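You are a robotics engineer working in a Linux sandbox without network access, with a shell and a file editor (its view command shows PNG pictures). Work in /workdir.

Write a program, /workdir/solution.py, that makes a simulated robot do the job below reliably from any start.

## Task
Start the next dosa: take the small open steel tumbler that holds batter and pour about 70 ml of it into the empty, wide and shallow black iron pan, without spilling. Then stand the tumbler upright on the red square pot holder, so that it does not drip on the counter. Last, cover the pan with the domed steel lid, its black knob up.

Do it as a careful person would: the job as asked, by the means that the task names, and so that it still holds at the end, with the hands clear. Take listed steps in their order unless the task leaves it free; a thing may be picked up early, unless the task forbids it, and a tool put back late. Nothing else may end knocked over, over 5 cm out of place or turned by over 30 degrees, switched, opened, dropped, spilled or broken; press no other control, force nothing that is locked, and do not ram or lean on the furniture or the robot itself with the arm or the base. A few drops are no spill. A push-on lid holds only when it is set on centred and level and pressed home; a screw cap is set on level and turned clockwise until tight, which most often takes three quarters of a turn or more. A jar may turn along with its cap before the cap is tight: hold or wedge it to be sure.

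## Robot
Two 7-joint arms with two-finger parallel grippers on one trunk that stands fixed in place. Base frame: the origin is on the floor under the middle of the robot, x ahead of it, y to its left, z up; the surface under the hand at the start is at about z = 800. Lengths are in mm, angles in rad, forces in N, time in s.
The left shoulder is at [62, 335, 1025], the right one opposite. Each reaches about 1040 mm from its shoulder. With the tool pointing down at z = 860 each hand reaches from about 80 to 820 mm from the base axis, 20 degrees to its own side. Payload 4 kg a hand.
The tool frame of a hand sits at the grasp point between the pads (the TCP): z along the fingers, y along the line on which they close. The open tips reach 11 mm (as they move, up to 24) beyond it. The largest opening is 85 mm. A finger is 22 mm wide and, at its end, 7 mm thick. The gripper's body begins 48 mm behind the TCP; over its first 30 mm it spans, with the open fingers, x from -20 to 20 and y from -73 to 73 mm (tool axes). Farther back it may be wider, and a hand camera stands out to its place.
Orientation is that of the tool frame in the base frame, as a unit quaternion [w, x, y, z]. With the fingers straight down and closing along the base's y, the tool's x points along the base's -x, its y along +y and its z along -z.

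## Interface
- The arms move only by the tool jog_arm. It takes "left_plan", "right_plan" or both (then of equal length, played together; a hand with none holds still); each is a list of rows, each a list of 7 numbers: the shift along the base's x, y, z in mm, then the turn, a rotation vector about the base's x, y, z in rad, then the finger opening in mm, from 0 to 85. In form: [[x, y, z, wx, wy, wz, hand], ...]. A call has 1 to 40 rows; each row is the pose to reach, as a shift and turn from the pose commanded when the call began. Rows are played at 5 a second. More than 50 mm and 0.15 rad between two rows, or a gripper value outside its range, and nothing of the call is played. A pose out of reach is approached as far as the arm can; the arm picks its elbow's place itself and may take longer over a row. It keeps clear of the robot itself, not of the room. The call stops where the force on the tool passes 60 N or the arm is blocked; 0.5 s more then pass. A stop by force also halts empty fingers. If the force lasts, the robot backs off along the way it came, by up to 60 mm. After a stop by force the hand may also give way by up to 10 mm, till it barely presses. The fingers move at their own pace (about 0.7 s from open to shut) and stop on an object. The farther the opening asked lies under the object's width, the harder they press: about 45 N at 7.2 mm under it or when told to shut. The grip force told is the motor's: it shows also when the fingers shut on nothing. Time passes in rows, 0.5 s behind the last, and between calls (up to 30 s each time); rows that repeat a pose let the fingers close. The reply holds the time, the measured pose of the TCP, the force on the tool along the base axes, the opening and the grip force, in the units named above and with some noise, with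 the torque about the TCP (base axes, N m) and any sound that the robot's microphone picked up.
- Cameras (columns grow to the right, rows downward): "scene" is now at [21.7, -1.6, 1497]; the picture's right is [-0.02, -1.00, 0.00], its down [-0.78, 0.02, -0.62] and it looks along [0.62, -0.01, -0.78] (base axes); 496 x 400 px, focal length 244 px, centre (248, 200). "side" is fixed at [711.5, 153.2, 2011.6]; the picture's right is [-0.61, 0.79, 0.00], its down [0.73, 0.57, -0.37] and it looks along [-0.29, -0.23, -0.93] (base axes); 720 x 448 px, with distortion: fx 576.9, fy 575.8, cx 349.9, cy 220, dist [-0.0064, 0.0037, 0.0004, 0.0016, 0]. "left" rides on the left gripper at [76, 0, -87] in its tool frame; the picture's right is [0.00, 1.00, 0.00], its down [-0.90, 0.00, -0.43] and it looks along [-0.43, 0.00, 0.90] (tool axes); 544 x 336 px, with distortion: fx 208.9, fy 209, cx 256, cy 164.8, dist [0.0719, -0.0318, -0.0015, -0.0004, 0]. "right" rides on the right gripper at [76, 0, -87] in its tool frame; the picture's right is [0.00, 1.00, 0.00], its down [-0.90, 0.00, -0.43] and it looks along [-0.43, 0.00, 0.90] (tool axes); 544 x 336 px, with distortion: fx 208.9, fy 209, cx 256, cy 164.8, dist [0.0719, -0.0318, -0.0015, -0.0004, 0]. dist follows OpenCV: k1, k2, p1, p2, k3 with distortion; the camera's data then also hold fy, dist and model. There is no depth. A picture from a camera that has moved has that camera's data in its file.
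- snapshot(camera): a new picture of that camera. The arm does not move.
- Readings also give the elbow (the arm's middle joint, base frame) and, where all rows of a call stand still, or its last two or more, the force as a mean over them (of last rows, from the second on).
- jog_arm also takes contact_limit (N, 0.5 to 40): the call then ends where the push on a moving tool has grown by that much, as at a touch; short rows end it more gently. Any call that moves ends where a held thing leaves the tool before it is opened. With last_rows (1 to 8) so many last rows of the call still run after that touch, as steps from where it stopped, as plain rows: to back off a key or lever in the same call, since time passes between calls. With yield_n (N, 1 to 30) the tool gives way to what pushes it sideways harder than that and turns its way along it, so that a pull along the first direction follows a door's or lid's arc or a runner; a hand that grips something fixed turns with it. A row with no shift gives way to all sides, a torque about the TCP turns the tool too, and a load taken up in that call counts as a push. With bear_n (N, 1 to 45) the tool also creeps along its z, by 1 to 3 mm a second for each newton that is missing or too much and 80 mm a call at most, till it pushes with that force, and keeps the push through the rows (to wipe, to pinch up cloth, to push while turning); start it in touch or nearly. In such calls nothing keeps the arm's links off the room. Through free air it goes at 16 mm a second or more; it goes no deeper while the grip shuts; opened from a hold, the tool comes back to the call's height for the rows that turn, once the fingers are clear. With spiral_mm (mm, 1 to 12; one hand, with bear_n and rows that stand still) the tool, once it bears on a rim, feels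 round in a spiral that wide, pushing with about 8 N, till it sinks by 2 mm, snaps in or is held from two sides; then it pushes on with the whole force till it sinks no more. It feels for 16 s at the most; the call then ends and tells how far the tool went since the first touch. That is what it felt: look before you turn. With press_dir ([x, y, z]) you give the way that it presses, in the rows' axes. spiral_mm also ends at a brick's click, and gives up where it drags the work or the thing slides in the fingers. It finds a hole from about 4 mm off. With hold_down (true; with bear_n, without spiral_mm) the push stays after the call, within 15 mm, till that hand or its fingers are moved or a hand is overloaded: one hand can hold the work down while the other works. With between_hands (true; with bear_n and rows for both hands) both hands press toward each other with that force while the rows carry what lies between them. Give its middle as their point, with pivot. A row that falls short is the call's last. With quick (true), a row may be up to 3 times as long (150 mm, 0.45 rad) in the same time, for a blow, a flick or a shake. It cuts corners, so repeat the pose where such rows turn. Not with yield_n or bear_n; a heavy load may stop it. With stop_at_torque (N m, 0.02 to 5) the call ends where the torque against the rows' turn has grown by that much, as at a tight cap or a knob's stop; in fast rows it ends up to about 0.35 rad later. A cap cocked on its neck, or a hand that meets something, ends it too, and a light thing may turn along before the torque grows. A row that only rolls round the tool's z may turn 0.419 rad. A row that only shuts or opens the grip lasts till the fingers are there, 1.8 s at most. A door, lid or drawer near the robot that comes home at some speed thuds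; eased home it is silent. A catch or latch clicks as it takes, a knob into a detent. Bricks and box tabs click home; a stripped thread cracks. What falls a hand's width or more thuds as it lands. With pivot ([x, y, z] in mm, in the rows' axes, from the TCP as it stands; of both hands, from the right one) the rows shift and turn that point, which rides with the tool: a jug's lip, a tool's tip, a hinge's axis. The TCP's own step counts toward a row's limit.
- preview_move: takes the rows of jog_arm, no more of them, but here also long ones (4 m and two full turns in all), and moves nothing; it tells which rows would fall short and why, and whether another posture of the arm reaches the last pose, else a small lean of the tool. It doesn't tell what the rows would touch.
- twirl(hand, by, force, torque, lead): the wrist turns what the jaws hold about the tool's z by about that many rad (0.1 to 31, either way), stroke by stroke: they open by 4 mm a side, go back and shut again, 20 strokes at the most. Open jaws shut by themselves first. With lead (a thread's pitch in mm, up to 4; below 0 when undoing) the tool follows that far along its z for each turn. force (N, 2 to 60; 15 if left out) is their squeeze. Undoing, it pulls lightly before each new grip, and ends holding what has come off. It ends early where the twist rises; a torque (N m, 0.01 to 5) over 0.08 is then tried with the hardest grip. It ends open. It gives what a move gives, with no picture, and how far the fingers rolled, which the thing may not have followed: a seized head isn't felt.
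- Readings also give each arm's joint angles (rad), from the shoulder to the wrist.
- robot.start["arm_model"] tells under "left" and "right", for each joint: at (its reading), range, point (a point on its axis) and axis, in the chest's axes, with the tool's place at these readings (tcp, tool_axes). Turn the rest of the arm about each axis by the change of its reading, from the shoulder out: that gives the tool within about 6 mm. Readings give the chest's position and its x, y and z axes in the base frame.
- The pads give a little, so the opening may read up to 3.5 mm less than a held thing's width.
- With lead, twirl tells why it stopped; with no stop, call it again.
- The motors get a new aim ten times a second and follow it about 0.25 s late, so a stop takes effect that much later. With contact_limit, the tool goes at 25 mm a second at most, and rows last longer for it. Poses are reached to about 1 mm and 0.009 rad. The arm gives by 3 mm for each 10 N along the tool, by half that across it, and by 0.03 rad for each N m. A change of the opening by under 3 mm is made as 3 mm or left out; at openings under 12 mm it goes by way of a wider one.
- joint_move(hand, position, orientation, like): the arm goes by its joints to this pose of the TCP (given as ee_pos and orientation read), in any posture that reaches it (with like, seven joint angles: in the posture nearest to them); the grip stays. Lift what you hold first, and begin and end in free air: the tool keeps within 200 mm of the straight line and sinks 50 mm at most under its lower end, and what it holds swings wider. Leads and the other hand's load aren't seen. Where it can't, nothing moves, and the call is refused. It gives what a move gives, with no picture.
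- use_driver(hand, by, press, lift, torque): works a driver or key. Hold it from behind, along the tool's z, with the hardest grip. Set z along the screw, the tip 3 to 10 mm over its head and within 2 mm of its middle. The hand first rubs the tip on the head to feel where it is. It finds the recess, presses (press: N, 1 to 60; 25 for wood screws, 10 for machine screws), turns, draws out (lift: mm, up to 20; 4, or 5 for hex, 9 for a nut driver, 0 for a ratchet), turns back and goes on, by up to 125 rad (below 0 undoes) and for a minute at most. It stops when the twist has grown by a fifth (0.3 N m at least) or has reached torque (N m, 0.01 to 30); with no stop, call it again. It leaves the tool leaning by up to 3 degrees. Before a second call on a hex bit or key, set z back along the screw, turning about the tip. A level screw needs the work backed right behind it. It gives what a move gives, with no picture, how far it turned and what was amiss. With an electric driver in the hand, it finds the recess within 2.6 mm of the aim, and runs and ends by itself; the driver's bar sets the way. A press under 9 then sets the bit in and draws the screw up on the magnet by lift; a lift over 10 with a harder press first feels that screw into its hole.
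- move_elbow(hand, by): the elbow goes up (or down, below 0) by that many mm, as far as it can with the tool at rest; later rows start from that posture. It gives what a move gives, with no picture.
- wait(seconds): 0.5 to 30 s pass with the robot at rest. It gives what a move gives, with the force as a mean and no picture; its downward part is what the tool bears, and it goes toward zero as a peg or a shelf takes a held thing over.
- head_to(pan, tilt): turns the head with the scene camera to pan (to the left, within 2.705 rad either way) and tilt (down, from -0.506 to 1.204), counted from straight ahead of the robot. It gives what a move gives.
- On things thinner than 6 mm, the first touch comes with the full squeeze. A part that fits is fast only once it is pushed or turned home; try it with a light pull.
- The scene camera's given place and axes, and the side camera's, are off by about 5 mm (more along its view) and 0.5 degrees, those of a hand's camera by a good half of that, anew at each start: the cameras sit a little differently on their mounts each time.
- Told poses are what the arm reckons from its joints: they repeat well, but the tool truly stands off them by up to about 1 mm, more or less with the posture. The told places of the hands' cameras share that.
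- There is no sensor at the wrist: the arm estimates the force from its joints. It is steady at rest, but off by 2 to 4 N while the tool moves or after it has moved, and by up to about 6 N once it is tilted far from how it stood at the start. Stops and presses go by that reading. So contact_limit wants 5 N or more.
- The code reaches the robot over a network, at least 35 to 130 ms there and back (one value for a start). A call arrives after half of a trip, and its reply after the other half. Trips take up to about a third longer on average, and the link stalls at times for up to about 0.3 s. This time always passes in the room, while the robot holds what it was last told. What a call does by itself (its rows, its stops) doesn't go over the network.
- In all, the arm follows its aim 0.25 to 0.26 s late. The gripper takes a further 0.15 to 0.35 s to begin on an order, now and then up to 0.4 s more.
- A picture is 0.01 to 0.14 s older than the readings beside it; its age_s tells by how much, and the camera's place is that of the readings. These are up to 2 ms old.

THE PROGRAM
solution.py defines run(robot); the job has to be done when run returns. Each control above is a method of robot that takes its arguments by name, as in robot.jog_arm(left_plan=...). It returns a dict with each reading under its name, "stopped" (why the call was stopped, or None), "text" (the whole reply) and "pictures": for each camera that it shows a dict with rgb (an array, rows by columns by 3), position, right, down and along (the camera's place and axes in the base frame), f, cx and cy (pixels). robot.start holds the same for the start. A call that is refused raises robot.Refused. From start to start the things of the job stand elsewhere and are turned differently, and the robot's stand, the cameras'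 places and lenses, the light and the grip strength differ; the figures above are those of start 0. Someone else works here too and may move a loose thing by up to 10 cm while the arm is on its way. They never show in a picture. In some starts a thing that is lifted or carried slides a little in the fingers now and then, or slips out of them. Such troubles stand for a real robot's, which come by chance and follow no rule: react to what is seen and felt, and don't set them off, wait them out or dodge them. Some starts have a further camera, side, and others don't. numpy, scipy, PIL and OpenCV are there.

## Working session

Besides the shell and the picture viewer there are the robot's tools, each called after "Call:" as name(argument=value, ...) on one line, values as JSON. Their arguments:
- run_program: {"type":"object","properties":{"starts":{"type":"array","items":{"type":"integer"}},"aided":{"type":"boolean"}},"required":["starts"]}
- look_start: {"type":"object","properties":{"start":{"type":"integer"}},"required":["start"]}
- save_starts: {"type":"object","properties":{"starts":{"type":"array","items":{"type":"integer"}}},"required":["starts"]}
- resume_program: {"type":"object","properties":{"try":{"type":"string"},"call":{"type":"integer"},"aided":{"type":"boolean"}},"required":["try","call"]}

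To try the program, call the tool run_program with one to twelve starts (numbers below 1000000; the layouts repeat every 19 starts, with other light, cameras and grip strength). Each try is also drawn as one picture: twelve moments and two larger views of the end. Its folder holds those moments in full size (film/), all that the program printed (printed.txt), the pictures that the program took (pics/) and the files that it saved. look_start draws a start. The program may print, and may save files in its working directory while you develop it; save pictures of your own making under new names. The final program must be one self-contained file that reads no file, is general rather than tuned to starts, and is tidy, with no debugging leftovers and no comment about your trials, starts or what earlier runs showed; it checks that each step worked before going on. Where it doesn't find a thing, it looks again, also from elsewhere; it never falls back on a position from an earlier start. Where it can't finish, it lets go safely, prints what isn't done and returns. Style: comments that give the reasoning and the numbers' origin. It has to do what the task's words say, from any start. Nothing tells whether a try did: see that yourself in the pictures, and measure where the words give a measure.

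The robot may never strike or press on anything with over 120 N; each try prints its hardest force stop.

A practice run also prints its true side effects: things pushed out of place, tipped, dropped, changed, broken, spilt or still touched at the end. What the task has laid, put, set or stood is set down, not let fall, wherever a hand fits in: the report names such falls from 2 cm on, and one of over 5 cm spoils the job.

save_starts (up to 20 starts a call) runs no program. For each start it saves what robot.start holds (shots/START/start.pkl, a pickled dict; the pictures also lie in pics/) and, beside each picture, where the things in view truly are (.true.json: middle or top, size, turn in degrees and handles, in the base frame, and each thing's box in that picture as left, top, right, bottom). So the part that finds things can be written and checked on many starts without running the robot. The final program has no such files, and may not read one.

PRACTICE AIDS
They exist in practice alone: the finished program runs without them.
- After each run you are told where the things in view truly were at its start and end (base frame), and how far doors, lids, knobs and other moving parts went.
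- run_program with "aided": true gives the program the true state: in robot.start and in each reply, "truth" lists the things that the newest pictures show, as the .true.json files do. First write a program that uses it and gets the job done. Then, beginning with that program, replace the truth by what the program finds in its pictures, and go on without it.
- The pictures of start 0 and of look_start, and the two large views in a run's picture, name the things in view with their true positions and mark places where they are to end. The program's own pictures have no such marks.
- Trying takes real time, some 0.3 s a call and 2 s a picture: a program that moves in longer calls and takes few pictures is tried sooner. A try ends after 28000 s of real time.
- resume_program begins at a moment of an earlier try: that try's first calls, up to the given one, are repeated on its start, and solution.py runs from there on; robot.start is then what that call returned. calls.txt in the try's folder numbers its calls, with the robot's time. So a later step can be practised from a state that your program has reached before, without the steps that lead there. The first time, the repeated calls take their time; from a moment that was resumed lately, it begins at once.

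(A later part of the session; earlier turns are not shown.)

```bash
cd /workdir && cat src/c_batter.py src/d_motion.py
```

```text
# ---------------------------------------------------------------------------------- the batter

# The tumbler's inside is a cone, measured by fitting the batter's edge from six sides at three levels.
INNER_FOOT = 25.85
INNER_SLOPE = 0.078
INNER_FLOOR = 2.0
# The point over which the tilted batter stops running, as radius and height. It stands 3.6 mm proud of
# the wall where the lip begins to flare, because batter is thick. Fitted to levels after tilts of 56 to 76 degrees.
CREST = (29.1, 88.9)


def inner_radius(level):
    return INNER_FOOT + INNER_SLOPE * level


def volume_at(level):
    return np.pi * (inner_radius(level) ** 3 - inner_radius(INNER_FLOOR) ** 3) / (3 * INNER_SLOPE) / 1000


def tilt_that_leaves(volume):
    """The tilt at which the tumbler keeps just this much: all that lies below the crest, slice by slice."""
    tilts = rad(np.arange(95.0, 10.0, -0.5))
    levels = np.arange(INNER_FLOOR + 0.25, TUMBLER_HEIGHT, 0.5)
    radii = inner_radius(levels)
    chord = np.clip((CREST[0] - (CREST[1] - levels) / np.tan(tilts[:, None])) / radii, -1, 1)
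    kept = 0.5 * np.sum(radii ** 2 * (np.arccos(chord) - chord * np.sqrt(1 - chord ** 2)), 1) / 1000
    return np.interp(volume, kept, tilts)


def read_level(picture, rim, axis):
    """The batter's level in the tumbler whose rim is at rim, and the tumbler's axis; None if it isn't clear."""
    def surface(p):
        """The batter's edge for p = (shift x, shift y, level), and where the near wall doesn't hide it."""
        centre = rim - axis * (TUMBLER_HEIGHT - p[2]) + [p[0], p[1], 0]
        edge = circle(centre, inner_radius(p[2]))
        throat = rim - 8 * axis
        return centre, edge, np.linalg.norm(picture.slide_to(edge, throat[2]) - throat, axis=1) < 31

    grey = cv2.GaussianBlur(np.log(picture.rgb.mean(-1) + 10), (0, 0), 0.7)
    sharp = np.minimum(np.hypot(cv2.Sobel(grey, -1, 1, 0), cv2.Sobel(grey, -1, 0, 1)), 0.3)
    best = []
    for level in np.arange(5, 80, 0.5):
        _, edge, open_view = surface((0, 0, level))
        pixels = picture.project(edge[open_view])
        best.append((map_coordinates(sharp, [pixels[:, 1], pixels[:, 0]], order=1).mean(), level))
    p = np.array([0, 0, max(best)[1]])
    for reach in (3, 2, 1.5, 1.5):
        _, edge, open_view = surface(p)
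        edges, normal, strength = edge_points(picture, edge, reach)
        ok = open_view & (strength > 0.015)
        p = least_squares(lambda p: np.sum((picture.project(surface(p)[1]) - edges) * normal, 1)[ok], p, loss="cauchy", f_scale=0.2).x
    return p[2], unit(rim - surface(p)[0])


# ---------------------------------------------------------------------------------- moving

ROW_TIME = 0.2
MOST_ROWS = 40
OPEN, SHUT = 85.0, 0.0
SHOULDER = np.array([62.0, 335.0, 0.0])     # the left one, from the chest
TOOL_LENGTH = 309.0         # from the wrist to the grasp point, by the arm model
WRIST_ROOM = 315.0          # the elbow folds no further than 243 from shoulder to wrist; this leaves a margin
CARRY_Z = 1005.0            # a load's underside clears the pan, the tallest thing on the way, by 40 mm
TOUCH = 8.0                 # N; well over the 4 N by which the force reading wanders


class Dropped(Failed):
    """The thing has left the fingers."""


def tilted(heading, pitch):
    """The tool's orientation with the fingers along heading, pitch below level, and the camera on top."""
    along = compass(heading) * np.cos(pitch) - UP * np.sin(pitch)
    top = compass(heading) * np.sin(pitch) + UP * np.cos(pitch)
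    return np.column_stack([top, np.cross(along, top), along])


def eased(rows):
    """Fractions of a way for so many rows, starting and ending gently. The peak speed is pi / 2 of the mean."""
    return (1 - np.cos(np.pi * np.arange(1, rows + 1) / rows)) / 2


class Hand:
    """One arm, moved to poses in the base frame."""

    def __init__(self, robot, name):
        self.robot, self.name = robot, name
        self.side = 1 if name == "left" else -1
        self.shoulder = np.array(robot.start["chest position"]) + SHOULDER * [1, self.side, 1]
        self.opening = OPEN
        self.load = None        # the Thing in the fingers
        self.rim = None         # the centre of its rim and its axis, in the tool frame
        self.axis = None
        self.parked = False
        self.note(robot.start)

    def note(self, reply):
        w, x, y, z = reply[self.name + "_orientation"]
        self.orientation = Rotation.from_quat([x, y, z, w]).as_matrix()
        self.position = np.array(reply[self.name + "_ee_pos"], float)
        self.gap = reply[self.name + "_finger_gap"]
        if self.load and self.gap < self.load.width - 15:
            name, self.load = self.load.name, None
            raise Dropped(f"the {name} slipped out of the fingers")
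        return reply

    def look(self):
        return Picture(self.robot.snapshot(camera=self.name)["pictures"][self.name])

    def wait(self, seconds):
        self.note(self.robot.wait(seconds=seconds))

    def play(self, poses, **options):
        """Plays up to 40 poses as rows, and tells whether the hand got to the last."""
        rows = [[*map(float, position - self.position), *map(float, turn_between(self.orientation, orientation)),
                 self.opening] for position, orientation in poses]
        self.parked = False
        reply = self.note(self.robot.jog_arm(**{self.name + "_plan": rows}, **options))
        position, orientation = poses[-1]
        return not reply["stopped"] and np.linalg.norm(position - self.position) < 8 \
            and np.linalg.norm(turn_between(self.orientation, orientation)) < 0.05

    def try_move(self, position, orientation=None, speed=180.0, spin=0.5, **options):
        """Goes in a straight line, at no more than speed (mm/s) and spin (rad/s). Tells whether it arrived."""
        start, facing = self.position, self.orientation
        shift = position - start
        twist = np.zeros(3) if orientation is None else turn_between(facing, orientation)
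        rows = np.pi / 2 * max(np.linalg.norm(shift) / speed, np.linalg.norm(twist) / spin) / ROW_TIME
        calls = int(rows // MOST_ROWS) + 1
        way = eased(max(2, int(np.ceil(rows / calls))))
        return all(self.play([(start + shift * f, turn(twist * f) @ facing) for f in (call + way) / calls], **options)
                   for call in range(calls))

    def move(self, *pose, **options):
        if not self.try_move(*pose, **options):
            raise Failed(f"the {self.name} hand was stopped on its way")

    def grip(self, opening):
        """Opens or shuts the fingers in place; a row that does only this lasts until they are there."""
        self.opening = opening
        self.play([(self.position, self.orientation)] * 2)

    def lower(self, most):
        """Sinks by up to most until the load touches down, and tells whether it did.

        Rows of 1.5 mm keep the overrun behind the touch to 2 mm, which the arm's give turns into 6 N.
        """
        steps = np.arange(1, min(MOST_ROWS, int(np.ceil(most / 1.5))) + 1) * 1.5
        return not self.play([(self.position - step * UP, self.orientation) for step in steps], contact_limit=TOUCH)

    def swing(self, position, orientation):
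        """Takes the empty hand to a pose by its joints, with the elbow up and the wrist's rolls in mid range.

        From that posture the arm can carry and pour without running into a joint's end.
        """
        wrist = position - TOOL_LENGTH * orientation[:, 2] - self.shoulder
        bearing = np.arctan2(wrist[1], wrist[0])
        like = [float(-self.side * bearing), 0.4, 0.0, 2.0, 0.5, -0.7, 0.0]
        x, y, z, w = Rotation.from_matrix(orientation).as_quat()
        self.parked = False
        reply = self.note(self.robot.joint_move(hand=self.name, position=position.tolist(), orientation=[w, x, y, z], like=like))
        if reply["stopped"] or np.linalg.norm(position - self.position) > 10:
            raise Failed(f"the {self.name} arm was stopped on its way")

    def raise_ahead(self):
        """The pose between parking and work: ahead of the shoulder, high over everything on the counter."""
        bearing = -self.side * rad(12)
        self.swing(self.shoulder + 450 * compass(bearing) + 190 * UP, tilted(3 * bearing, rad(35)))

    def rise(self):
        """Straight up to where nothing is in the way: an empty hand open, a load upright."""
        if self.load:
            rim = self.load_rim()
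            self.carry(flat(rim) + max(rim[2], CARRY_Z + self.load.rim_height) * UP, self.heading(), speed=100)
            return
        if self.opening != OPEN:
            self.grip(OPEN)
        clear = 1000.0 if self.position[0] < STOVE[0] else 1120.0    # over the tumbler; over the lid on the pan
        if self.position[2] < clear - 10:
            self.move(flat(self.position) + clear * UP, speed=100)

    def park(self):
        """Out to its own side and high, clear of the other arm and of the head camera's view."""
        if self.parked:
            return
        self.rise()
        if self.position[2] < 1200:
            self.raise_ahead()
        bearing = self.side * rad(45)
        self.swing(self.shoulder + 400 * compass(bearing) + 290 * UP, tilted(bearing, rad(50)))
        self.parked = True

    def heading_for(self, target, pitch, back=0.0):
        """Points the fingers away from the shoulder, turned inward as far as the wrist needs for room,
        at the target and up to back short of it."""
        reach = flat(target - self.shoulder)
        lengths = TOOL_LENGTH * np.cos(pitch) + np.linspace(0, back, 5)
        for inward in rad(np.arange(0, 120, 2)):
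            heading = np.arctan2(reach[1], reach[0]) - self.side * inward
            if np.linalg.norm(reach - lengths[:, None] * compass(heading), axis=1).min() > WRIST_ROOM:
                break
        return heading

    def pose_for(self, rim, heading, tip=np.eye(3)):
        """The tool's pose that puts the load's rim at rim, the load upright and then turned by tip."""
        nominal = tilted(heading, self.load.pitch)
        upright = turn(np.cross(nominal @ self.axis, UP)) @ nominal
        return rim - tip @ upright @ self.rim, tip @ upright

    def carry(self, rim, heading, speed=150.0):
        self.move(*self.pose_for(rim, heading), speed=speed, spin=0.4)

    def look_at(self, spot):
        """A picture of spot from above and short of it, so that it shows beyond the fingers and their load."""
        if self.parked:
            self.raise_ahead()
        if self.load:
            stand = flat(spot) - 290 * compass(self.heading_for(spot, self.load.pitch))
            self.carry(stand + (CARRY_Z + self.load.rim_height + 30) * UP, self.heading_for(stand, self.load.pitch))
        else:
            heading = self.heading_for(spot, rad(40), back=150)
            self.swing(flat(spot) - 150 * compass(heading) + 1150 * UP, tilted(heading, rad(40)))
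        return self.look()

    def check_load(self):
        """Measures how the load sits in the fingers now, as it may have slid. Gives the picture."""
        picture = self.look()
        rim, axis, share = find_held(picture, self.load_rim(), self.orientation @ self.axis, self.load.radius,
                                     self.position, self.orientation[:, 1])
        if share < self.load.in_view:
            raise Failed(f"the {self.load.name} doesn't sit right in the fingers")
        self.rim, self.axis = self.orientation.T @ (rim - self.position), self.orientation.T @ axis
        return picture

    def load_rim(self):
        return self.position + self.orientation @ self.rim

    def heading(self):
        along = np.cross(UP, self.orientation[:, 1])
        return np.arctan2(along[1], along[0])
```

```bash
cd /workdir && cat src/e_job.py src/z_dev.py
```

```text
# ---------------------------------------------------------------------------------- the job

AMOUNT = 70.0
FIRST_POUR = 60.0           # a degree of tilt is 4 ml, so this can't overshoot; the rest is topped up
CLOSE_ENOUGH = 3.0
LIP_BEARING = rad(60)       # from the fingers' heading to the point of the lip that pours: clear of the left finger
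HEAD_VIEWS = ((0, 0.9), (0.4, 0.8), (-0.4, 0.8), (0, 0.6))
TRIES = 5


class Thing:
    """What a hand needs to know to take a round thing from the side."""

    def __init__(self, name, find, radius, rim_height, grip, pitch, width, in_view, way_in):
        self.name, self.find, self.radius, self.rim_height = name, find, radius, rim_height
        self.grip = grip            # the grasp point, as (short of the axis, above the rim)
        self.pitch, self.width = pitch, width
        self.in_view = in_view      # the least share of its rim that shows while it is held
        self.way_in = way_in        # where to stop and look on the way to it, as (short of it, above it)

    def grasp_point(self, rim, heading, stand_off=(0, 0)):
        short, above = np.add(self.grip, stand_off)
        return rim - short * compass(heading) + above * UP


# Gripped 26 under the rim with the fingers 25 degrees down, the rim clears the palm by 7 mm, the hand camera
# sees the batter, and the wrist passes over the lid. The last stretch runs along the fingers, under the lip.
TUMBLER = Thing("tumbler", find_tumbler, TUMBLER_RIM, TUMBLER_HEIGHT, grip=(4, -26), pitch=rad(25), width=65,
                in_view=0.55, way_in=[(120, 130), (60, 58), (60, 28), (0, 0)])
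# The pan is out of reach for a hand that points down. At 40 degrees the finger tips end 4 mm over the dome.
LID = Thing("lid", find_lid, LID_RIM, LID_RIM_HEIGHT, grip=(4, KNOB_HEIGHT + 3), pitch=rad(40), width=33,
            in_view=0.3, way_in=[(110, 140), (48, 48), (0, 0)])


class Job:
    def __init__(self, robot):
        self.robot = robot
        self.left, self.right = Hand(robot, "left"), Hand(robot, "right")
        self.at_first = None        # the batter in the tumbler before any was poured
        self.picked_from = None     # the load's rim and the hand's heading where it was taken
        self.pan = None

    # ------------------------------------------------------------------ finding

    def views(self, hand, box):
        """Pictures of the box from one place after another: by the head, then by the hand."""
        for pan, tilt in HEAD_VIEWS:
            self.robot.head_to(pan=pan, tilt=tilt)
            yield Picture(self.robot.snapshot(camera="scene")["pictures"]["scene"])
        for y in np.linspace(box[2], box[3], 5)[1:4]:
            yield hand.look_at(np.array([np.mean(box[:2]), y, COUNTER_Z]))

    def search(self, hand, name, find, box):
        for picture in self.views(hand, box):
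            found = find(picture, box)
            if found is not None:
                return found
        raise Failed(f"the {name} is nowhere to be seen")

    def locate_pan(self, hand):
        """The head sees the black pan poorly, so only what the hand camera confirms counts."""
        def confirmed(picture, box):
            guess = find_pan(picture, box)
            return None if guess is None else find_pan(hand.look_at(guess), around(guess, 130))

        if self.pan is not None:
            self.pan = find_pan(hand.look_at(self.pan), around(self.pan, 130))
        if self.pan is None:
            self.pan = self.search(hand, "pan", confirmed, STOVE)
        return self.pan

    # ------------------------------------------------------------------ taking and setting down

    def close_in(self, hand, thing, rim, stand):
        """Goes to the grasp point and looks at each stop, beginning anew whenever the thing has been moved."""
        stop = 0
        for _ in range(TRIES * len(thing.way_in)):
            rim = flat(rim) + (stand + thing.rim_height) * UP
            if stop == 0:
                hand.rise()
                heading = hand.heading_for(rim, thing.pitch, back=thing.way_in[0][0])
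                hand.swing(thing.grasp_point(rim, heading, thing.way_in[0]), tilted(heading, thing.pitch))
            else:
                hand.move(thing.grasp_point(rim, heading, thing.way_in[stop]), tilted(heading, thing.pitch), speed=60)
            seen = thing.find(hand.look(), around(rim, 130), stand)
            if seen is None:
                raise Failed(f"the {thing.name} is out of the hand's sight")
            # The head's aim is good to 25 mm. Closer in, the open fingers have 5 mm to spare.
            stop = stop + 1 if np.linalg.norm(flat(seen - rim)) < (5 if stop else 25) else 0
            rim = flat(seen) + rim[2] * UP
            if stop == len(thing.way_in):
                return rim, heading
        raise Failed(f"the {thing.name} doesn't stay in its place")

    def take(self, hand, thing, rim=None, stand=COUNTER_Z):
        if rim is None:
            self.left.park()
            self.right.park()
            rim = self.search(hand, thing.name, thing.find, WORKTOP)
        if hand.parked:
            hand.raise_ahead()
        self.picked_from = rim, _ = self.close_in(hand, thing, rim, stand)
        hand.grip(SHUT)
        if abs(hand.gap - thing.width) > 6:
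            raise Failed(f"the fingers missed the {thing.name}")
        hand.load = thing
        hand.rim, hand.axis = hand.orientation.T @ (rim - hand.position), hand.orientation.T @ UP
        hand.check_load()
        hand.rise()
        hand.check_load()

    def set_down(self, hand, rim, heading):
        """Lowers the load until it rests with its rim at rim, lets go and backs out the way it came in."""
        thing = hand.load
        hand.carry(rim + 45 * UP, heading, speed=100)
        hand.check_load()
        hand.carry(rim + 14 * UP, heading, speed=60)
        for _ in range(3):
            touched = hand.lower(hand.load_rim()[2] - rim[2] + 10)
            hand.check_load()
            # A stop well above the place is a quirk of the force reading, or else it comes again.
            if touched and hand.load_rim()[2] - rim[2] < 9:
                break
        else:
            raise Failed(f"the {thing.name} doesn't come to rest where it should")
        hand.load = None
        hand.grip(OPEN)
        grasp = hand.position
        for short, above in thing.way_in[-2::-1]:
            hand.move(grasp - short * compass(heading) + above * UP, speed=80)

    # ------------------------------------------------------------------ the steps

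    def batter_left(self):
        hand = self.right
        hand.wait(3)
        picture = hand.check_load()
        level, axis = read_level(picture, hand.load_rim(), hand.orientation @ hand.axis)
        print("level %.1f vol %.1f" % (level, volume_at(level)), np.degrees(axis[:2]))
        return volume_at(level)

    def pour(self):
        hand = self.right
        if not hand.load:
            self.take(hand, TUMBLER)
        pan = self.locate_pan(hand)
        heading = hand.heading_for(pan, TUMBLER.pitch)
        outward = compass(heading + LIP_BEARING)

        def pose(tilt):
            tip = turn(np.cross(UP, outward) * tilt)
            foot = (tip @ (-10 * outward - TUMBLER_HEIGHT * UP))[2]
            lip = flat(pan) - 8 * outward + (PAN_RIM_Z + 14 - min(foot, -30)) * UP
            return hand.pose_for(lip - tip @ outward * TUMBLER_RIM, heading, tip)

        def tip(start, end, rate):
            rows = min(MOST_ROWS, int(np.ceil(np.pi / 2 * abs(end - start) / rate / ROW_TIME)) + 1)
            if not hand.play([pose(start + (end - start) * f) for f in eased(rows)]):
                raise Failed("the tumbler can't be tilted")

        position, orientation = pose(0)
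        hand.move(position + 25 * UP, orientation, speed=150)
        hand.move(position, orientation, speed=80)
        left = self.batter_left()
        self.at_first = self.at_first or left
        extra = 0.0
        for round_ in range(5):
            poured = self.at_first - left
            print("poured %.1f" % poured)
            if poured > AMOUNT - CLOSE_ENOUGH:
                break
            tilt = tilt_that_leaves(self.at_first - (FIRST_POUR if poured < FIRST_POUR - 10 else AMOUNT)) + extra
            brink = tilt_that_leaves(left) - rad(6)
            print("tilt", np.degrees([brink, tilt]))
            tip(0, brink, rad(25))
            hand.check_load()
            tip(brink, tilt, rad(4))
            hand.wait(6)
            hand.look()
            tip(tilt, 0, rad(25))
            left = self.batter_left()
            extra = np.clip(tilt - tilt_that_leaves(left), -rad(2), rad(2))
        hand.rise()

    def stand_tumbler(self):
        hand = self.right
        if not hand.load:
            self.take(hand, TUMBLER)
        holder = self.search(hand, "pot holder", find_holder, WORKTOP)
        for _ in range(TRIES):
            heading = hand.heading_for(holder, TUMBLER.pitch, back=TUMBLER.way_in[0][0])
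            hand.carry(flat(holder) + (CARRY_Z + TUMBLER_HEIGHT) * UP, heading)
            aim, holder = holder, self.search(hand, "pot holder", find_holder, WORKTOP)
            if np.linalg.norm(holder - aim) < 15:
                break
        self.set_down(hand, holder + TUMBLER_HEIGHT * UP, heading)
        picture = hand.look()
        print("tumbler on holder", find_tumbler(picture, around(holder, 60), HOLDER_TOP), find_holder(picture, around(holder, 60)))

    def cover_pan(self):
        hand = self.left
        if not hand.load:
            self.take(hand, LID)
        pan = flat(self.locate_pan(hand))
        heading = hand.heading_for(pan, LID.pitch)
        hand.carry(pan + (CARRY_Z + 20) * UP, heading)
        self.set_down(hand, pan + (LID_SEAT_Z + LID_RIM_HEIGHT) * UP, heading)
        print("lid on pan", find_lid(hand.look(), around(pan, 60), LID_SEAT_Z), pan)

    def last_look(self):
        self.left.park()
        self.right.park()
        picture = next(self.views(self.right, WORKTOP))
        print("end", find_tumbler(picture, WORKTOP, HOLDER_TOP), find_holder(picture, WORKTOP), find_lid(picture, STOVE, LID_SEAT_Z))

    # ------------------------------------------------------------------ mishaps

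    def persist(self, step):
        for tries_left in reversed(range(TRIES)):
            try:
                for hand in (self.left, self.right):
                    hand.rise()
                return step()
            except (Failed, self.robot.Refused) as why:
                if not tries_left:
                    raise
                print(f"Trying again, since {why}.")

    def let_go(self):
        for hand in (self.left, self.right):
            hand.rise()
            if hand.load:
                rim, heading = self.picked_from
                hand.carry(flat(rim) + hand.load_rim()[2] * UP, heading)
                self.set_down(hand, rim, heading)
            hand.park()


def run(robot):
    job = Job(robot)
    steps = [(job.pour, "pouring 70 ml into the pan"), (job.stand_tumbler, "standing the tumbler on the pot holder"),
             (job.cover_pan, "covering the pan"), (job.last_look, "the last check")]
    for done, (step, _) in enumerate(steps):
        try:
            job.persist(step)
        except (Failed, robot.Refused) as why:
            print(f"Stopped, since {why}. Not done: {'; '.join(name for _, name in steps[done:])}.")
            job.let_go()
            return


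# ---- development harness
import pickle, inspect
np.set_printoptions(precision=1, suppress=True, linewidth=200)
_truth = {}
_notes = []
class _Spy:
    def __init__(s, robot): s._r = robot; s.start = s.last = robot.start; s.Refused = robot.Refused; s.n = 0; s._t(robot.start)
    def _t(s, r):
        for t in r.get("truth", []):
            old = _truth.get(t["name"])
            if t["name"] in ("steel tumbler", "steel pan lid", "iron dosa pan", "pot holder") and old and np.linalg.norm(np.subtract(old["centre"], t["centre"])) > 3:
                h = {"steel tumbler": "right", "steel pan lid": "left"}.get(t["name"])
                if not h or s.last[h + "_finger_gap"] > 80: print("MOVED #%d" % s.n, t["name"], old["centre"], t["centre"])
            _truth[t["name"]] = t
    def __getattr__(s, name):
        def call(**kw):
            r = getattr(s._r, name)(**kw); s.n += 1; s._t(r)
            who = [f.function for f in inspect.stack()[1:9] if not f.function.startswith("<")]
            if name == "snapshot":
                tag = "-".join([w for w in who if w not in ("look", "look_at", "views", "search", "confirmed")][:2])
                pickle.dump(dict(r, last={k: v for k, v in s.last.items() if k not in ("pictures", "text")}), open("snap_%03d_%s_%s.pkl" % (s.n, kw["camera"], tag), "wb"))
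                for n in ("steel tumbler", "steel pan lid"):
                    for t in r.get("truth", []):
                        h = "right" if "tumb" in n else "left"
                        if t["name"] == n and s.last[h + "_finger_gap"] < 80:
                            w, x, y, z = s.last[h + "_orientation"]
                            print("   #%d true in hand" % s.n, Rotation.from_quat([x, y, z, w]).as_matrix().T @ (np.array(t["centre"]) - s.last[h + "_ee_pos"]), "tilt", t["tilt"])
            else:
                s.last = r
                h = kw.get("hand") or ("left" if "left_plan" in kw else "right" if "right_plan" in kw else None)
                extra = [l for l in r["text"].split("\n") if "reach" in l or "sound" in l or "heard" in l]
                if h:
                    print("   #%d t%.0f %s %s" % (s.n, r["time_s"], h[0], "/".join(who[1:5])), np.round(r[h + "_ee_pos"]).astype(int), "q", np.array(r[h + "_joint angles"]), "ez %.0f gap %.1f" % (r[h + "_elbow"][2], r[h + "_finger_gap"]), r["stopped"] or "", extra or "")
                if extra or r["stopped"] and "contact_limit" not in kw: print("EVENT #%d" % s.n, (r["stopped"] or "")[:150], str(extra)[:200])
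            return r
        return call
def _logged(find, name, z):
    def f(picture, box, *a, **k):
        c = find(picture, box, *a, **k)
        t = _truth.get(name)
        if t:
            t = np.array([*t["centre"][:2], t["foot_top_z"][z > 0] + (2 if z == 0 else -0.5)])
            print("   find", name, None if c is None else c - t)
            if USE_TRUTH: return t
        else: print("   find", name, c)
        return c
    return f
find_tumbler = TUMBLER.find = _logged(find_tumbler, "steel tumbler", 1)
find_lid = LID.find = _logged(find_lid, "steel pan lid", 0)
find_pan = _logged(find_pan, "iron dosa pan", 1)
find_holder = _logged(find_holder, "pot holder", 1)
_check = Hand.check_load
def check_load(self):
    try: return _check(self)
    finally:
        if self.load: print("   held", self.rim, np.degrees([np.arctan2(-self.axis[2], self.axis[0]) - self.load.pitch, self.axis[1]]), "share %.2f" % _share[0], "rim z %.1f" % self.load_rim()[2])
Hand.check_load = check_load
_share = [0]; _held = find_held
def find_held(*a):
    r = _held(*a); _share[0] = r[2]; return r
_run = run
def run(robot):
    import sys
    out = sys.stdout
    sys.stdout = open("log.txt", "w", buffering=1)
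    try: _run(_Spy(robot))
    finally: sys.stdout = out
    print("".join(l for l in open("log.txt") if l[:5] in ("MOVED", "EVENT", "Tryin", "Stopp", "Done:"))[-500:])
```

```bash
cd /workdir && cat t13.py t15.py ds.py lg.sh fe.py
```

```text
from ds import *
exec(open('src/c_batter.py').read())
def reader(picture, rim, axis, mode, prior):
    def surface(p):
        centre = rim - axis * (TUMBLER_HEIGHT - p[2]) + [p[0], p[1], 0]
        return circle(centre, inner_radius(p[2]))
    def open_view(edge):
        throat = rim - 8 * axis
        return np.linalg.norm(picture.slide_to(edge, throat[2]) - throat, axis=1) < 31
    def steps(p, reach):
        strip, offsets, pixels, normal = picture.across(surface(p), reach + 4)
        grey = np.log(strip.mean(-1) + BLACK)
        slope = 4*gaussian_filter1d(grey, 2, axis=1, order=1)
        n=len(offsets); idx=np.arange(16,n-16)
        if mode=='strong': resp=np.abs(slope[:,idx])
        else:
            # a step counts only as far as it is sharper than anything just outside it
            if mode=='outer':
                out=np.max([np.abs(slope[:,idx+k]) for k in range(6,13)],0)
                resp=np.abs(slope[:,idx])-0.0*out
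                peak=(resp>=np.abs(slope[:,idx-1]))&(resp>=np.abs(slope[:,idx+1]))&(resp>np.maximum(0.02,0.3*resp.max(1,keepdims=True)))
                resp=np.where(peak,0.03+idx*1e-4,0)
            if mode=='rise':
                out=np.max([-slope[:,idx+k] for k in range(3,13)],0)
                resp=np.where(out<0.4*slope[:,idx],slope[:,idx],0)
        best=idx[np.argmax(resp,1)]; r=np.arange(len(best))
        a,b,c=(np.abs(slope[r,best+k]) for k in (-1,0,1))
        fine=np.clip(0.5*(a-c)/np.minimum(a-2*b+c,-1e-6),-1,1)
        return pixels+normal*(offsets[best]+0.25*fine)[:,None],normal,resp.max(1)>0.02
    grey = cv2.GaussianBlur(np.log(picture.rgb.mean(-1) + 10), (0, 0), 0.7)
    sharp = np.minimum(np.hypot(*np.gradient(grey)), 0.04)
    best = []
    for level in np.arange(4, 80, 0.5):
        edge=surface((0,0,level)); pixels = picture.project(edge[open_view(edge)])
        best.append((map_coordinates(sharp, [pixels[:, 1], pixels[:, 0]], order=1).mean(), level))
    p = np.array([0, 0, max(best)[1]])
    for reach in (3.5, 2.5, 2.5):
        edges, normal, ok = steps(p, reach); vis=open_view(surface(p)); ok&=vis
        m=lambda p: np.sum((picture.project(surface(p)) - edges) * normal, 1)[ok]
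        p = least_squares(lambda p: np.append(m(p)/0.3, np.repeat(p[:2]/prior,10)/np.sqrt(10)), p, loss="cauchy", f_scale=1).x
    return p, np.sum(np.abs(m(p))<0.6)/vis.sum()
if __name__=='__main__':
  D=load('runs/00[78]_*')
  for mode,prior in (('strong',10),('outer',10),('outer',.15),('rise',10),('rise',.15)):
    print(mode,prior); sd=[]
    for k,es in D.items():
        s=k[-6:]
        for ph in range(3):
            v=[]
            for e in es:
                if e['tilt']<5 and e['phase']==ph:
                    p,sh=reader(e['p'],e['rim'],e['axis'],mode,prior); v.append(volume_at(p[2]))
            s+=' | '+' '.join('%.0f'%x for x in v)
            if len(v)>1: sd+=list(np.array(v)-np.median(v))
        print('  ',s)
    print('  rms %.2f max %.1f'%(np.sqrt(np.mean(np.square(sd))),np.max(np.abs(sd))))
from ds import *
from t13 import reader
exec(open('src/c_batter.py').read())
def far_level(picture, rim, axis, lo=-40, hi=30):
    far = rim - picture.position
    far = unit(far - axis * (far @ axis))
    bearings = rad(np.arange(lo, hi + 1, 2.5))[:, None, None]
    levels = np.arange(0, 80, 0.25)
    wall = rim + (levels[:, None] - TUMBLER_HEIGHT) * axis + inner_radius(levels)[:, None] * (np.cos(bearings) * far + np.sin(bearings) * np.cross(far, axis))
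    grey = np.log(picture.sample(picture.project(wall)).mean(-1) + BLACK)
    rise = 4 * gaussian_filter1d(grey, 3, axis=1, order=1)
    prof = np.percentile(rise, 65, axis=0)
    sharp = prof - gaussian_filter1d(prof, 16)
    peaks = np.flatnonzero((sharp == maximum_filter(sharp, 9)) & (sharp > 0.35 * sharp.max()))
    k = peaks[levels[peaks] < levels[sharp.argmax()] + 9].max()
    return levels[k], sharp[k], sharp
def left_at(t):
    vs=np.arange(2,170,.25); return np.interp(-t,[-tilt_that_leaves(v) for v in vs[::4]],vs[::4])
if __name__=='__main__':
  D=load('runs/00[78]_*')
  for k,es in D.items():
    def tool(e):
        l=pickle.load(open(e['f'],'rb'))['last']; w,x,y,z=l['right_orientation']; return Rotation.from_quat([x,y,z,w]).as_matrix()
    a0=tool(es[1]).T@UP
    print(k)
    for ph in range(4):
        up=[e for e in es if e['tilt']<6 and e['phase']==ph]
        if not up: continue
        ti=[e for e in es if e['tilt']>25 and e['phase']==ph-1]
        s='  ph%d '%ph
        if ti: s+='model kin %.0f fit %.0f | '%(left_at(np.arccos((tool(ti[-1])@a0)[2])),left_at(rad(ti[-1]['tilt'])))
        s+='kin '+' '.join('%.0f'%volume_at(far_level(e['p'],e['rim'],tool(e)@a0)[0]) for e in up)
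        s+=' | fit '+' '.join('%.0f(%.3f)'%(volume_at(far_level(e['p'],e['rim'],e['axis'])[0]),far_level(e['p'],e['rim'],e['axis'])[1]) for e in up)
        e=up[-1 if ph==0 else 0]; s+=' | free %.0f'%volume_at(reader(e['p'],e['rim'],e['axis'],'outer',10)[0][2])
        print(s)
# dataset of held-tumbler pictures with in-hand fits and pour phase
from v import *
import os
def build(d):
    out=[]; phase=0; rim=None; lasttilt=0
    for f in sorted(glob.glob(d+'/snap*_right_*')):
        r=pickle.load(open(f,'rb')); l=r['last']; p=Picture(r['pictures']['right'])
        w,x,y,z=l['right_orientation']; R=Rotation.from_quat([x,y,z,w]).as_matrix(); P=np.array(l['right_ee_pos'])
        if l['right_finger_gap']>80:
            if rim is not None: break
            if P[2]<880:
                c=find_tumbler(p,around(P,60)); rim0=R.T@(c-P); ax0=R.T@UP
                c,a,sh=fit_ring(p,c,TUMBLER_RIM,UP,0.03); out.append(dict(f=f,p=p,rim=c,axis=a,share=sh,phase=0,tilt=0,stand=True))
            continue
        if rim is None: rim,ax=rim0,ax0
        c,a,sh=find_held(p,P+R@rim,R@ax,TUMBLER_RIM,P,R[:,1]); rim,ax=R.T@(c-P),R.T@a
        tilt=np.degrees(np.arccos(a[2]))
        if tilt<25 and lasttilt>25: phase+=1
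        lasttilt=tilt
        out.append(dict(f=f,p=p,rim=c,axis=a,share=sh,phase=phase,tilt=tilt,stand=False))
    return out
def load(pat):
    res={}
    for d in sorted(glob.glob(pat)):
        c='/tmp/ds_'+os.path.basename(d)+'.pkl'
        if not os.path.exists(c): pickle.dump([dict(e,p=None) for e in build(d)],open(c,'wb'))
        es=pickle.load(open(c,'rb'))
        for e in es: e['p']=snap(e['f'])[0]; e['n']=int(e['f'].split('snap_')[1][:3])
        res[os.path.basename(d)]=es
    return res
def crop(e,sc=2.5,box=(205,185,315,295)):
    x0,y0,x1,y1=box
    im=e['p'].rgb[y0:y1,x0:x1,::-1].astype(np.uint8)
    return cv2.resize(im,None,fx=sc,fy=sc,interpolation=cv2.INTER_CUBIC)
def sheet(rows,out):
    h,w=rows[0][0].shape[:2]; M=np.zeros((h*len(rows),w*max(map(len,rows)),3),np.uint8)
    for i,r in enumerate(rows):
        for j,im in enumerate(r): M[i*h:i*h+h,j*w:j*w+w]=im
    cv2.imwrite(out,M)
if __name__=='__main__':
    rows=[]
    for k,es in load('runs/008_*').items():
        up=[e for e in es if e['tilt']<25]
        p0=[e for e in up if e['phase']==0]; p1=[e for e in up if e['phase']==1]; p2=[e for e in up if e['phase']==2]
        sel=[p0[0],p0[-1],p1[0],p2[0],up[-1]]+[[e for e in es if e['tilt']>25 and e['phase']==0][0]]
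        r=[]
        for e in sel:
            im=crop(e); cv2.putText(im,'%s #%d ph%d'%(k[-6:],e['n'],e['phase']),(3,12),0,0.4,(0,255,255),1); r.append(im)
        rows.append(r)
    sheet(rows,'viz/a.png')
#!/bin/bash
# lg.sh run from to
awk -v a=$2 -v b=$3 '{ if (match($0,/#[0-9]+/)) n=substr($0,RSTART+1,RLENGTH-1)+0; if (n>=a && n<=b) print }' runs/$1/log.txt | sed -E 's/try_move\/|move\///g; s/\/persist//; s/stopped in row ([0-9]+).*changed.*/TOUCH \1/; s/\[.(left|right) hand out of reach.*joint ([0-9]).*/REACH j\2/; s/^ +//' | grep -vE "^MOVED #[0-9]+ (drip|lid|low|burner|tall|square)" | if [ -z "$4" ]; then sed -E 's/q \[[^]]*\] ez [0-9]+//'; else cat; fi | cut -c1-170
# re-run finders on saved snapshots, print errors against truth
from v import *
import os
what=sys.argv[1]
for d in sorted(sum([glob.glob(a) for a in sys.argv[2:]],[])):
    out=[]
    for f in sorted(glob.glob(d+'/snap*')):
        b=os.path.basename(f); n=b[5:8]; cam=b.split('_')[2][0]
        if what=='pan': ok='locate_pan' in b or 'near_pan' in b
        elif what=='tumbler': ok=('right_close_in' in b or 'right_take' in b or 'right_stand_tumbler-p' in b or 'take-pour' in b or 'take-stand' in b or 'last_look' in b)
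        elif what=='lid': ok=('left_close_in' in b or 'left_take' in b or 'left_cover_pan' in b or 'take-cover' in b or 'last_look' in b)
        elif what=='holder': ok=('scene_stand_tumbler' in b or 'right_stand_tumbler-p' in b or 'last_look' in b)
        if not ok: continue
        p,th=snap(f); t=th.get(dict(pan='iron dosa pan',tumbler='steel tumbler',lid='steel pan lid',holder='pot holder')[what])
        if not t: out.append(n+cam+':notruth'); continue
        c=np.array(t['centre'],float)
        if what=='pan': c[2]=PAN_RIM_Z; r=find_pan(p,STOVE if cam=='s' else around(c+[30,-20,0],130))
        if what=='tumbler': st=800 if c[2]<853 else 811; c[2]=st+95.5; r=find_tumbler(p,WORKTOP if cam=='s' else around(c+[30,-20,0],130),st)
        if what=='lid': st=800 if c[2]<900 else 961; c[2]=st+2; r=find_lid(p,(WORKTOP if st==800 else STOVE) if cam=='s' else around(c+[30,-20,0],130),st)
        if what=='holder': r=find_holder(p,WORKTOP if cam=='s' else around(c,60))
        out.append(n+cam+':'+('NONE' if r is None else '%.0f,%.0f,%.0f'%tuple(r-c)))
    print(os.path.basename(d),' '.join(out))
```

```bash
cd /workdir && ls runs && ./lg.sh 008_start4 0 200 | cut -c1-140
```

```text
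002_start0
003_start0
004_start0
005_start1
005_start15
007_start2
008_start3
008_start4
008_start5
008_start6
008_start7
008_start8
009_start5
#1 t6 l raise_ahead/park/take/pour [ 502  242 1215]  gap 85.1  
#2 t12 l park/take/pour [ 345  618 1314]  gap 85.1  
#3 t18 r raise_ahead/park/take/pour [ 502 -241 1214]  gap 85.1  
#4 t24 r park/take/pour [ 345 -618 1314]  gap 85.1  
find steel tumbler [-4.6  7.6 17. ]
#7 t31 r raise_ahead/take/pour [ 502 -241 1214]  gap 85.1  
#8 t38 r close_in/take/pour [ 405 -154 1000]  gap 85.1  
find steel tumbler [-1.5  1.2  2. ]
#10 t42 r close_in/take [410 -94 928]  gap 85.1  
find steel tumbler [-2.7 -2.1  5.2]
#12 t43 r close_in/take [410 -94 897]  gap 85.1  
find steel tumbler [-2.6 -2.2  5.1]
#14 t46 r close_in/take [416 -34 870]  gap 85.1  
find steel tumbler None
#16 t48 r grip/take/pour [416 -34 870]  gap 64.8  
#17 true in hand [-18.6   0.5  13.3] tilt 0
held [ 27.7  -1.5 -10.6] [0.5 0.1] share 0.93 rim z 900.1
#18 t53 r carry/rise [ 416  -34 1070]  gap 64.8  
#19 true in hand [-18.6   0.2  12.7] tilt 1
held [ 28.4  -2.  -11.1] [-0.6  0.2] share 0.96 rim z 1100.6
#21 true in hand [-18.4   0.2  12.6] tilt 1
find iron dosa pan [-19.7  11.8  15.5]
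#22 t57 r carry/look_at [ 507 -180 1100]  gap 64.8  
#23 true in hand [-18.5   0.3  13.4] tilt 1
find iron dosa pan [-1.2  0.4  2.3]
#24 t61 r pour [ 770 -125 1070]  gap 64.8  
#25 t62 r pour [ 770 -127 1045]  gap 64.8  
#27 true in hand [-18.1   0.1  13.9] tilt 1
held [ 28.3  -1.6 -10.5] [-0.4 -0.1] share 0.97 rim z 1075.3
level 48.5 vol 113.3 [-0.2  0.8]
poured 0.0
tilt [49.8 70.1]
#28 t71 r tip/pour/run [ 768 -134 1044]  gap 64.8  
#29 true in hand [-18.    0.7  13.3] tilt 49
held [ 27.3  -0.7 -10.4] [-0.2  0.3] share 0.87 rim z 1062.2
#30 t80 r tip/pour/run [ 769 -128 1037]  gap 64.8  
#32 true in hand [-17.8   0.5  13.5] tilt 70
#33 t92 r tip/pour/run [ 769 -126 1046]  gap 64.8  
#35 true in hand [-18.8  -0.2  13.4] tilt 0
held [ 27.9  -1.5 -11. ] [0.4 0.1] share 0.90 rim z 1076.6
level 25.0 vol 52.3 [0.1 0.3]
poured 61.0
tilt [64.3 72.5]
#36 t101 r tip/pour/run [ 769 -129 1035]  gap 64.8  
#37 true in hand [-18.5   0.5  13.4] tilt 64
held [ 26.9  -1.  -10.3] [-0.2 -0.2] share 0.84 rim z 1046.1
#38 t106 r tip/pour/run [ 770 -126 1040]  gap 64.8  
#40 true in hand [-18.7   0.   13.9] tilt 72
#41 t118 r tip/pour/run [ 769 -126 1047]  gap 64.8  
#43 true in hand [-17.7   0.1  13.6] tilt 0
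held [ 28.1  -1.5 -10.9] [0.5 0.3] share 0.90 rim z 1076.8
level 22.3 vol 45.8 [ 0.1 -0.2]
poured 67.5
#44 t124 r carry/rise [ 769 -126 1071]  gap 64.8  
#45 t124 r carry/rise [ 769 -126 1070]  gap 64.8  
#47 true in hand [-18.4   1.   14. ] tilt 0
find pot holder [-1.6 18.   0.5]
#48 t134 r carry/stand_tumbler [ 399  422 1070]  gap 64.8  
#50 true in hand [-18.4   0.3  14.1] tilt 0
find pot holder [-1.6 18.   0.5]
#51 t138 r carry/set_down [399 422 922]  gap 64.8  
#52 true in hand [-17.8   0.7  14. ] tilt 1
held [ 28.4  -1.4 -10.6] [-0.4  0.2] share 0.96 rim z 952.3
#53 t140 r carry/set_down [400 423 891]  gap 64.8  
#54 t143 r lower/set_down/stand_tumbler [400 424 881]  gap 64.8 TOUCH 14
#55 true in hand [-18.   -0.2  13. ] tilt 1
held [ 28.4  -1.8 -10.7] [-1.6 -0.2] share 0.95 rim z 911.0
#56 t145 r grip/set_down/stand_tumbler [400 423 881]  gap 85.1  
#57 t147 r set_down/stand_tumbler [375 368 908]  gap 85.1  
#58 t148 r set_down/stand_tumbler [377 367 940]  gap 85.1  
#59 t151 r set_down/stand_tumbler [ 352  314 1011]  gap 85.1  
find steel tumbler [-3.2 -0.3  3.4]
find pot holder [-16.4   0.    0.5]
tumbler on holder [402.  427.  907.5] [398.  423.  811.5]
#61 t156 r raise_ahead/park/take/cover_pan [ 502 -242 1215]  gap 85.1  
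#62 t162 r park/take/cover_pan [ 344 -618 1315]  gap 85.1  
find steel pan lid [2.3 9.7 5.2]
#65 t169 l raise_ahead/take/cover_pan [ 502  241 1215]  gap 85.1  
#66 t173 l close_in/take/cover_pan [ 302 -186 1004]  gap 85.1  
find steel pan lid [ 1.8 -2.1 -0.8]
#68 t177 l close_in/take [ 327 -242  912]  gap 85.1  
find steel pan lid [ 1.5 -2.1 -1.7]
#70 t180 l close_in/take [ 348 -286  864]  gap 85.1  
find steel pan lid [ 1.5 -2.4 -2. ]
#72 t182 l grip/take/cover_pan [ 348 -286  864]  gap 33.3  
#73 true in hand [-22.4  -0.8  23.4] tilt 0
held [-44.8   0.   46.7] [-0.1  0.7] share 0.59 rim z 799.8
#74 t187 l carry/rise [ 348 -286 1071]  gap 33.3  
#75 true in hand [-22.3  -0.7  23.8] tilt 1
held [-44.5  -1.3  47.4] [-0.5 -0.4] share 0.59 rim z 1006.8
#76 t192 l carry/look_at [ 521   71 1102]  gap 33.3  
#77 true in hand [-21.8  -1.3  23.3] tilt 0
find iron dosa pan [ 8.8 -5.8 -9.3]
#78 t196 l carry/cover_pan [ 771  -77 1089]  gap 33.3  
#79 t197 l carry/set_down [ 771  -77 1071]  gap 33.3  
#80 true in hand [-22.   -0.6  23.5] tilt 1
held [-43.2  -0.7  48.5] [-1.7  0. ] share 0.63 rim z 1006.7
#81 t200 l carry/set_down [ 770  -73 1041]  gap 33.3  
#82 t203 l lower/set_down/cover_pan [ 769  -74 1028]  gap 33.3 TOUCH 12
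#83 true in hand [-23.8  -1.2  22.5] tilt 2
held [-47.2  -0.   43.9] [-4.4  0.9] share 0.62 rim z 963.4
#84 t205 l grip/set_down/cover_pan [ 769  -74 1028]  gap 84.7  
#85 t207 l set_down/cover_pan [ 728  -50 1076]  gap 84.7  
#86 t210 l set_down/cover_pan [ 674  -18 1168]  gap 84.7  
find steel pan lid [ 1.5  0.9 10.1]
lid on pan [773. -75. 950.] [779. -79.   0.]
#88 t214 l raise_ahead/park/last_look [ 502  242 1214]  gap 84.7  
#89 t219 l park/last_look/run [ 345  618 1315]  gap 84.7  
find steel tumbler [-3.3 -0.4 18.4]
find pot holder [-0.6 17.7  0.5]
find steel pan lid [13.3  7.1 13.6]
end [402.  427.  907.5] [398.  423.  811.5] [773. -75. 950.]
```

```bash
cd /workdir && cat v.py; cat tilep.py; ls runs/008_start4 | head -80; sed -n 1,30p kin.py
```

```text
import glob, json, pickle, sys
exec(open('src/a_head.py').read()+open('src/b_vision.py').read())
np.set_printoptions(precision=1,suppress=True,linewidth=220)
def start(s):
    d=pickle.load(open(f'shots/{s}/start.pkl','rb')); th={}
    for f in glob.glob(f'shots/{s}/pics/*.true.json'):
        for t in json.load(open(f))['things']: th[t['name']]=np.array(t['centre'])
    return d,th
def snap(f):
    r=pickle.load(open(f,'rb')); p=Picture(list(r['pictures'].values())[0])
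    return p,{t['name']:t for t in r.get('truth',[])}
import sys, cv2, numpy as np, pickle, glob
# tilep.py out cols scale crop globs
out=sys.argv[1]; cols=int(sys.argv[2]); sc=float(sys.argv[3]); c=sys.argv[4]; ims=[]
for f in sys.argv[5:]:
    r=pickle.load(open(f,'rb')); im=list(r['pictures'].values())[0]['rgb'][:,:,::-1].copy()
    if c!='-': x0,y0,x1,y1=map(int,c.split(',')); im=im[y0:y1,x0:x1]
    im=cv2.resize(im,None,fx=sc,fy=sc,interpolation=cv2.INTER_CUBIC if sc>=1 else cv2.INTER_AREA)
    cv2.putText(im,f.split('/')[-1][5:-4],(4,14),0,0.45,(0,255,255),1); ims.append(im)
h=max(i.shape[0] for i in ims); w=max(i.shape[1] for i in ims); rows=(len(ims)+cols-1)//cols
M=np.zeros((rows*h,cols*w,3),np.uint8)
for k,i in enumerate(ims): M[k//cols*h:k//cols*h+i.shape[0],k%cols*w:k%cols*w+i.shape[1]]=i
cv2.imwrite(out,M)
calls.txt
film
film.png
log.txt
pics
printed.txt
snap_006_scene_take-pour.pkl
snap_009_right_close_in-take.pkl
snap_011_right_close_in-take.pkl
snap_013_right_close_in-take.pkl
snap_015_right_close_in-take.pkl
snap_017_right_check_load-check_load.pkl
snap_019_right_check_load-check_load.pkl
snap_021_scene_locate_pan-pour.pkl
snap_023_right_locate_pan-pour.pkl
snap_027_right_check_load-check_load.pkl
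snap_029_right_check_load-check_load.pkl
snap_032_right_pour-persist.pkl
snap_035_right_check_load-check_load.pkl
snap_037_right_check_load-check_load.pkl
snap_040_right_pour-persist.pkl
snap_043_right_check_load-check_load.pkl
snap_047_scene_stand_tumbler-persist.pkl
snap_050_scene_stand_tumbler-persist.pkl
snap_052_right_check_load-check_load.pkl
snap_055_right_check_load-check_load.pkl
snap_060_right_stand_tumbler-persist.pkl
snap_064_scene_take-cover_pan.pkl
snap_067_left_close_in-take.pkl
snap_069_left_close_in-take.pkl
snap_071_left_close_in-take.pkl
snap_073_left_check_load-check_load.pkl
snap_075_left_check_load-check_load.pkl
snap_077_left_locate_pan-cover_pan.pkl
snap_080_left_check_load-check_load.pkl
snap_083_left_check_load-check_load.pkl
snap_087_left_cover_pan-persist.pkl
snap_091_scene_last_look-persist.pkl
solution.py
import numpy as np, pickle
from base import *
class Arm:
    def __init__(s,start,h):
        m=start['arm_model'][h]; s.at=np.array(m['at']); s.rng=np.array(m['range']); s.pt=np.array(m['point']); s.ax=np.array(m['axis']); s.ax/=np.linalg.norm(s.ax,axis=1)[:,None]
        s.tcp=np.array(m['tcp']); s.R0=np.array(m['tool_axes']).T; s.c=np.array(start['chest position'])
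    def fk(s,q):
        R=np.eye(3); t=np.zeros(3); P=[];A=[]
        for i in range(7):
            P.append(R@s.pt[i]+t+s.c); A.append(R@s.ax[i])
            Ri=rv(s.ax[i]*(q[i]-s.at[i])); t=t+R@(s.pt[i]-Ri@s.pt[i]); R=R@Ri
        return R@s.tcp+t+s.c,R@s.R0,np.array(P),np.array(A)
    def ik(s,p,R,q,it=100,up=True):
        q=np.array(q,float)
        for _ in range(it):
            pp,RR,P,A=s.fk(q)
            e=np.r_[(p-pp)/300,Rot.from_matrix(R@RR.T).as_rotvec()]
            J=np.vstack([np.cross(A,pp-P).T/300,A.T])
            Ji=J.T@np.linalg.inv(J@J.T+1e-3*np.eye(6))
            g=np.zeros(7)
            if up: g[:3]=np.cross(A[:3],P[3]-P[:3])[:,2]/400*0.3
            mid=s.rng.mean(1); half=np.diff(s.rng).ravel()/2; u=(q-mid)/half
            g-=np.sign(u)*np.clip(np.abs(u)-0.85,0,1)*3
            d=Ji@e+(np.eye(7)-np.linalg.pinv(J)@J)@g*(_<it-10)
            d*=min(1,0.3/max(1e-9,np.abs(d).max()))
            q=np.clip(q+d,s.rng[:,0],s.rng[:,1])
        pp,RR,P,A=s.fk(q)
        return q,np.linalg.norm(p-pp),np.linalg.norm(Rot.from_matrix(R@RR.T).as_rotvec()),P
if __name__=='__main__':
    np.set_printoptions(precision=2,suppress=True,linewidth=200)
```

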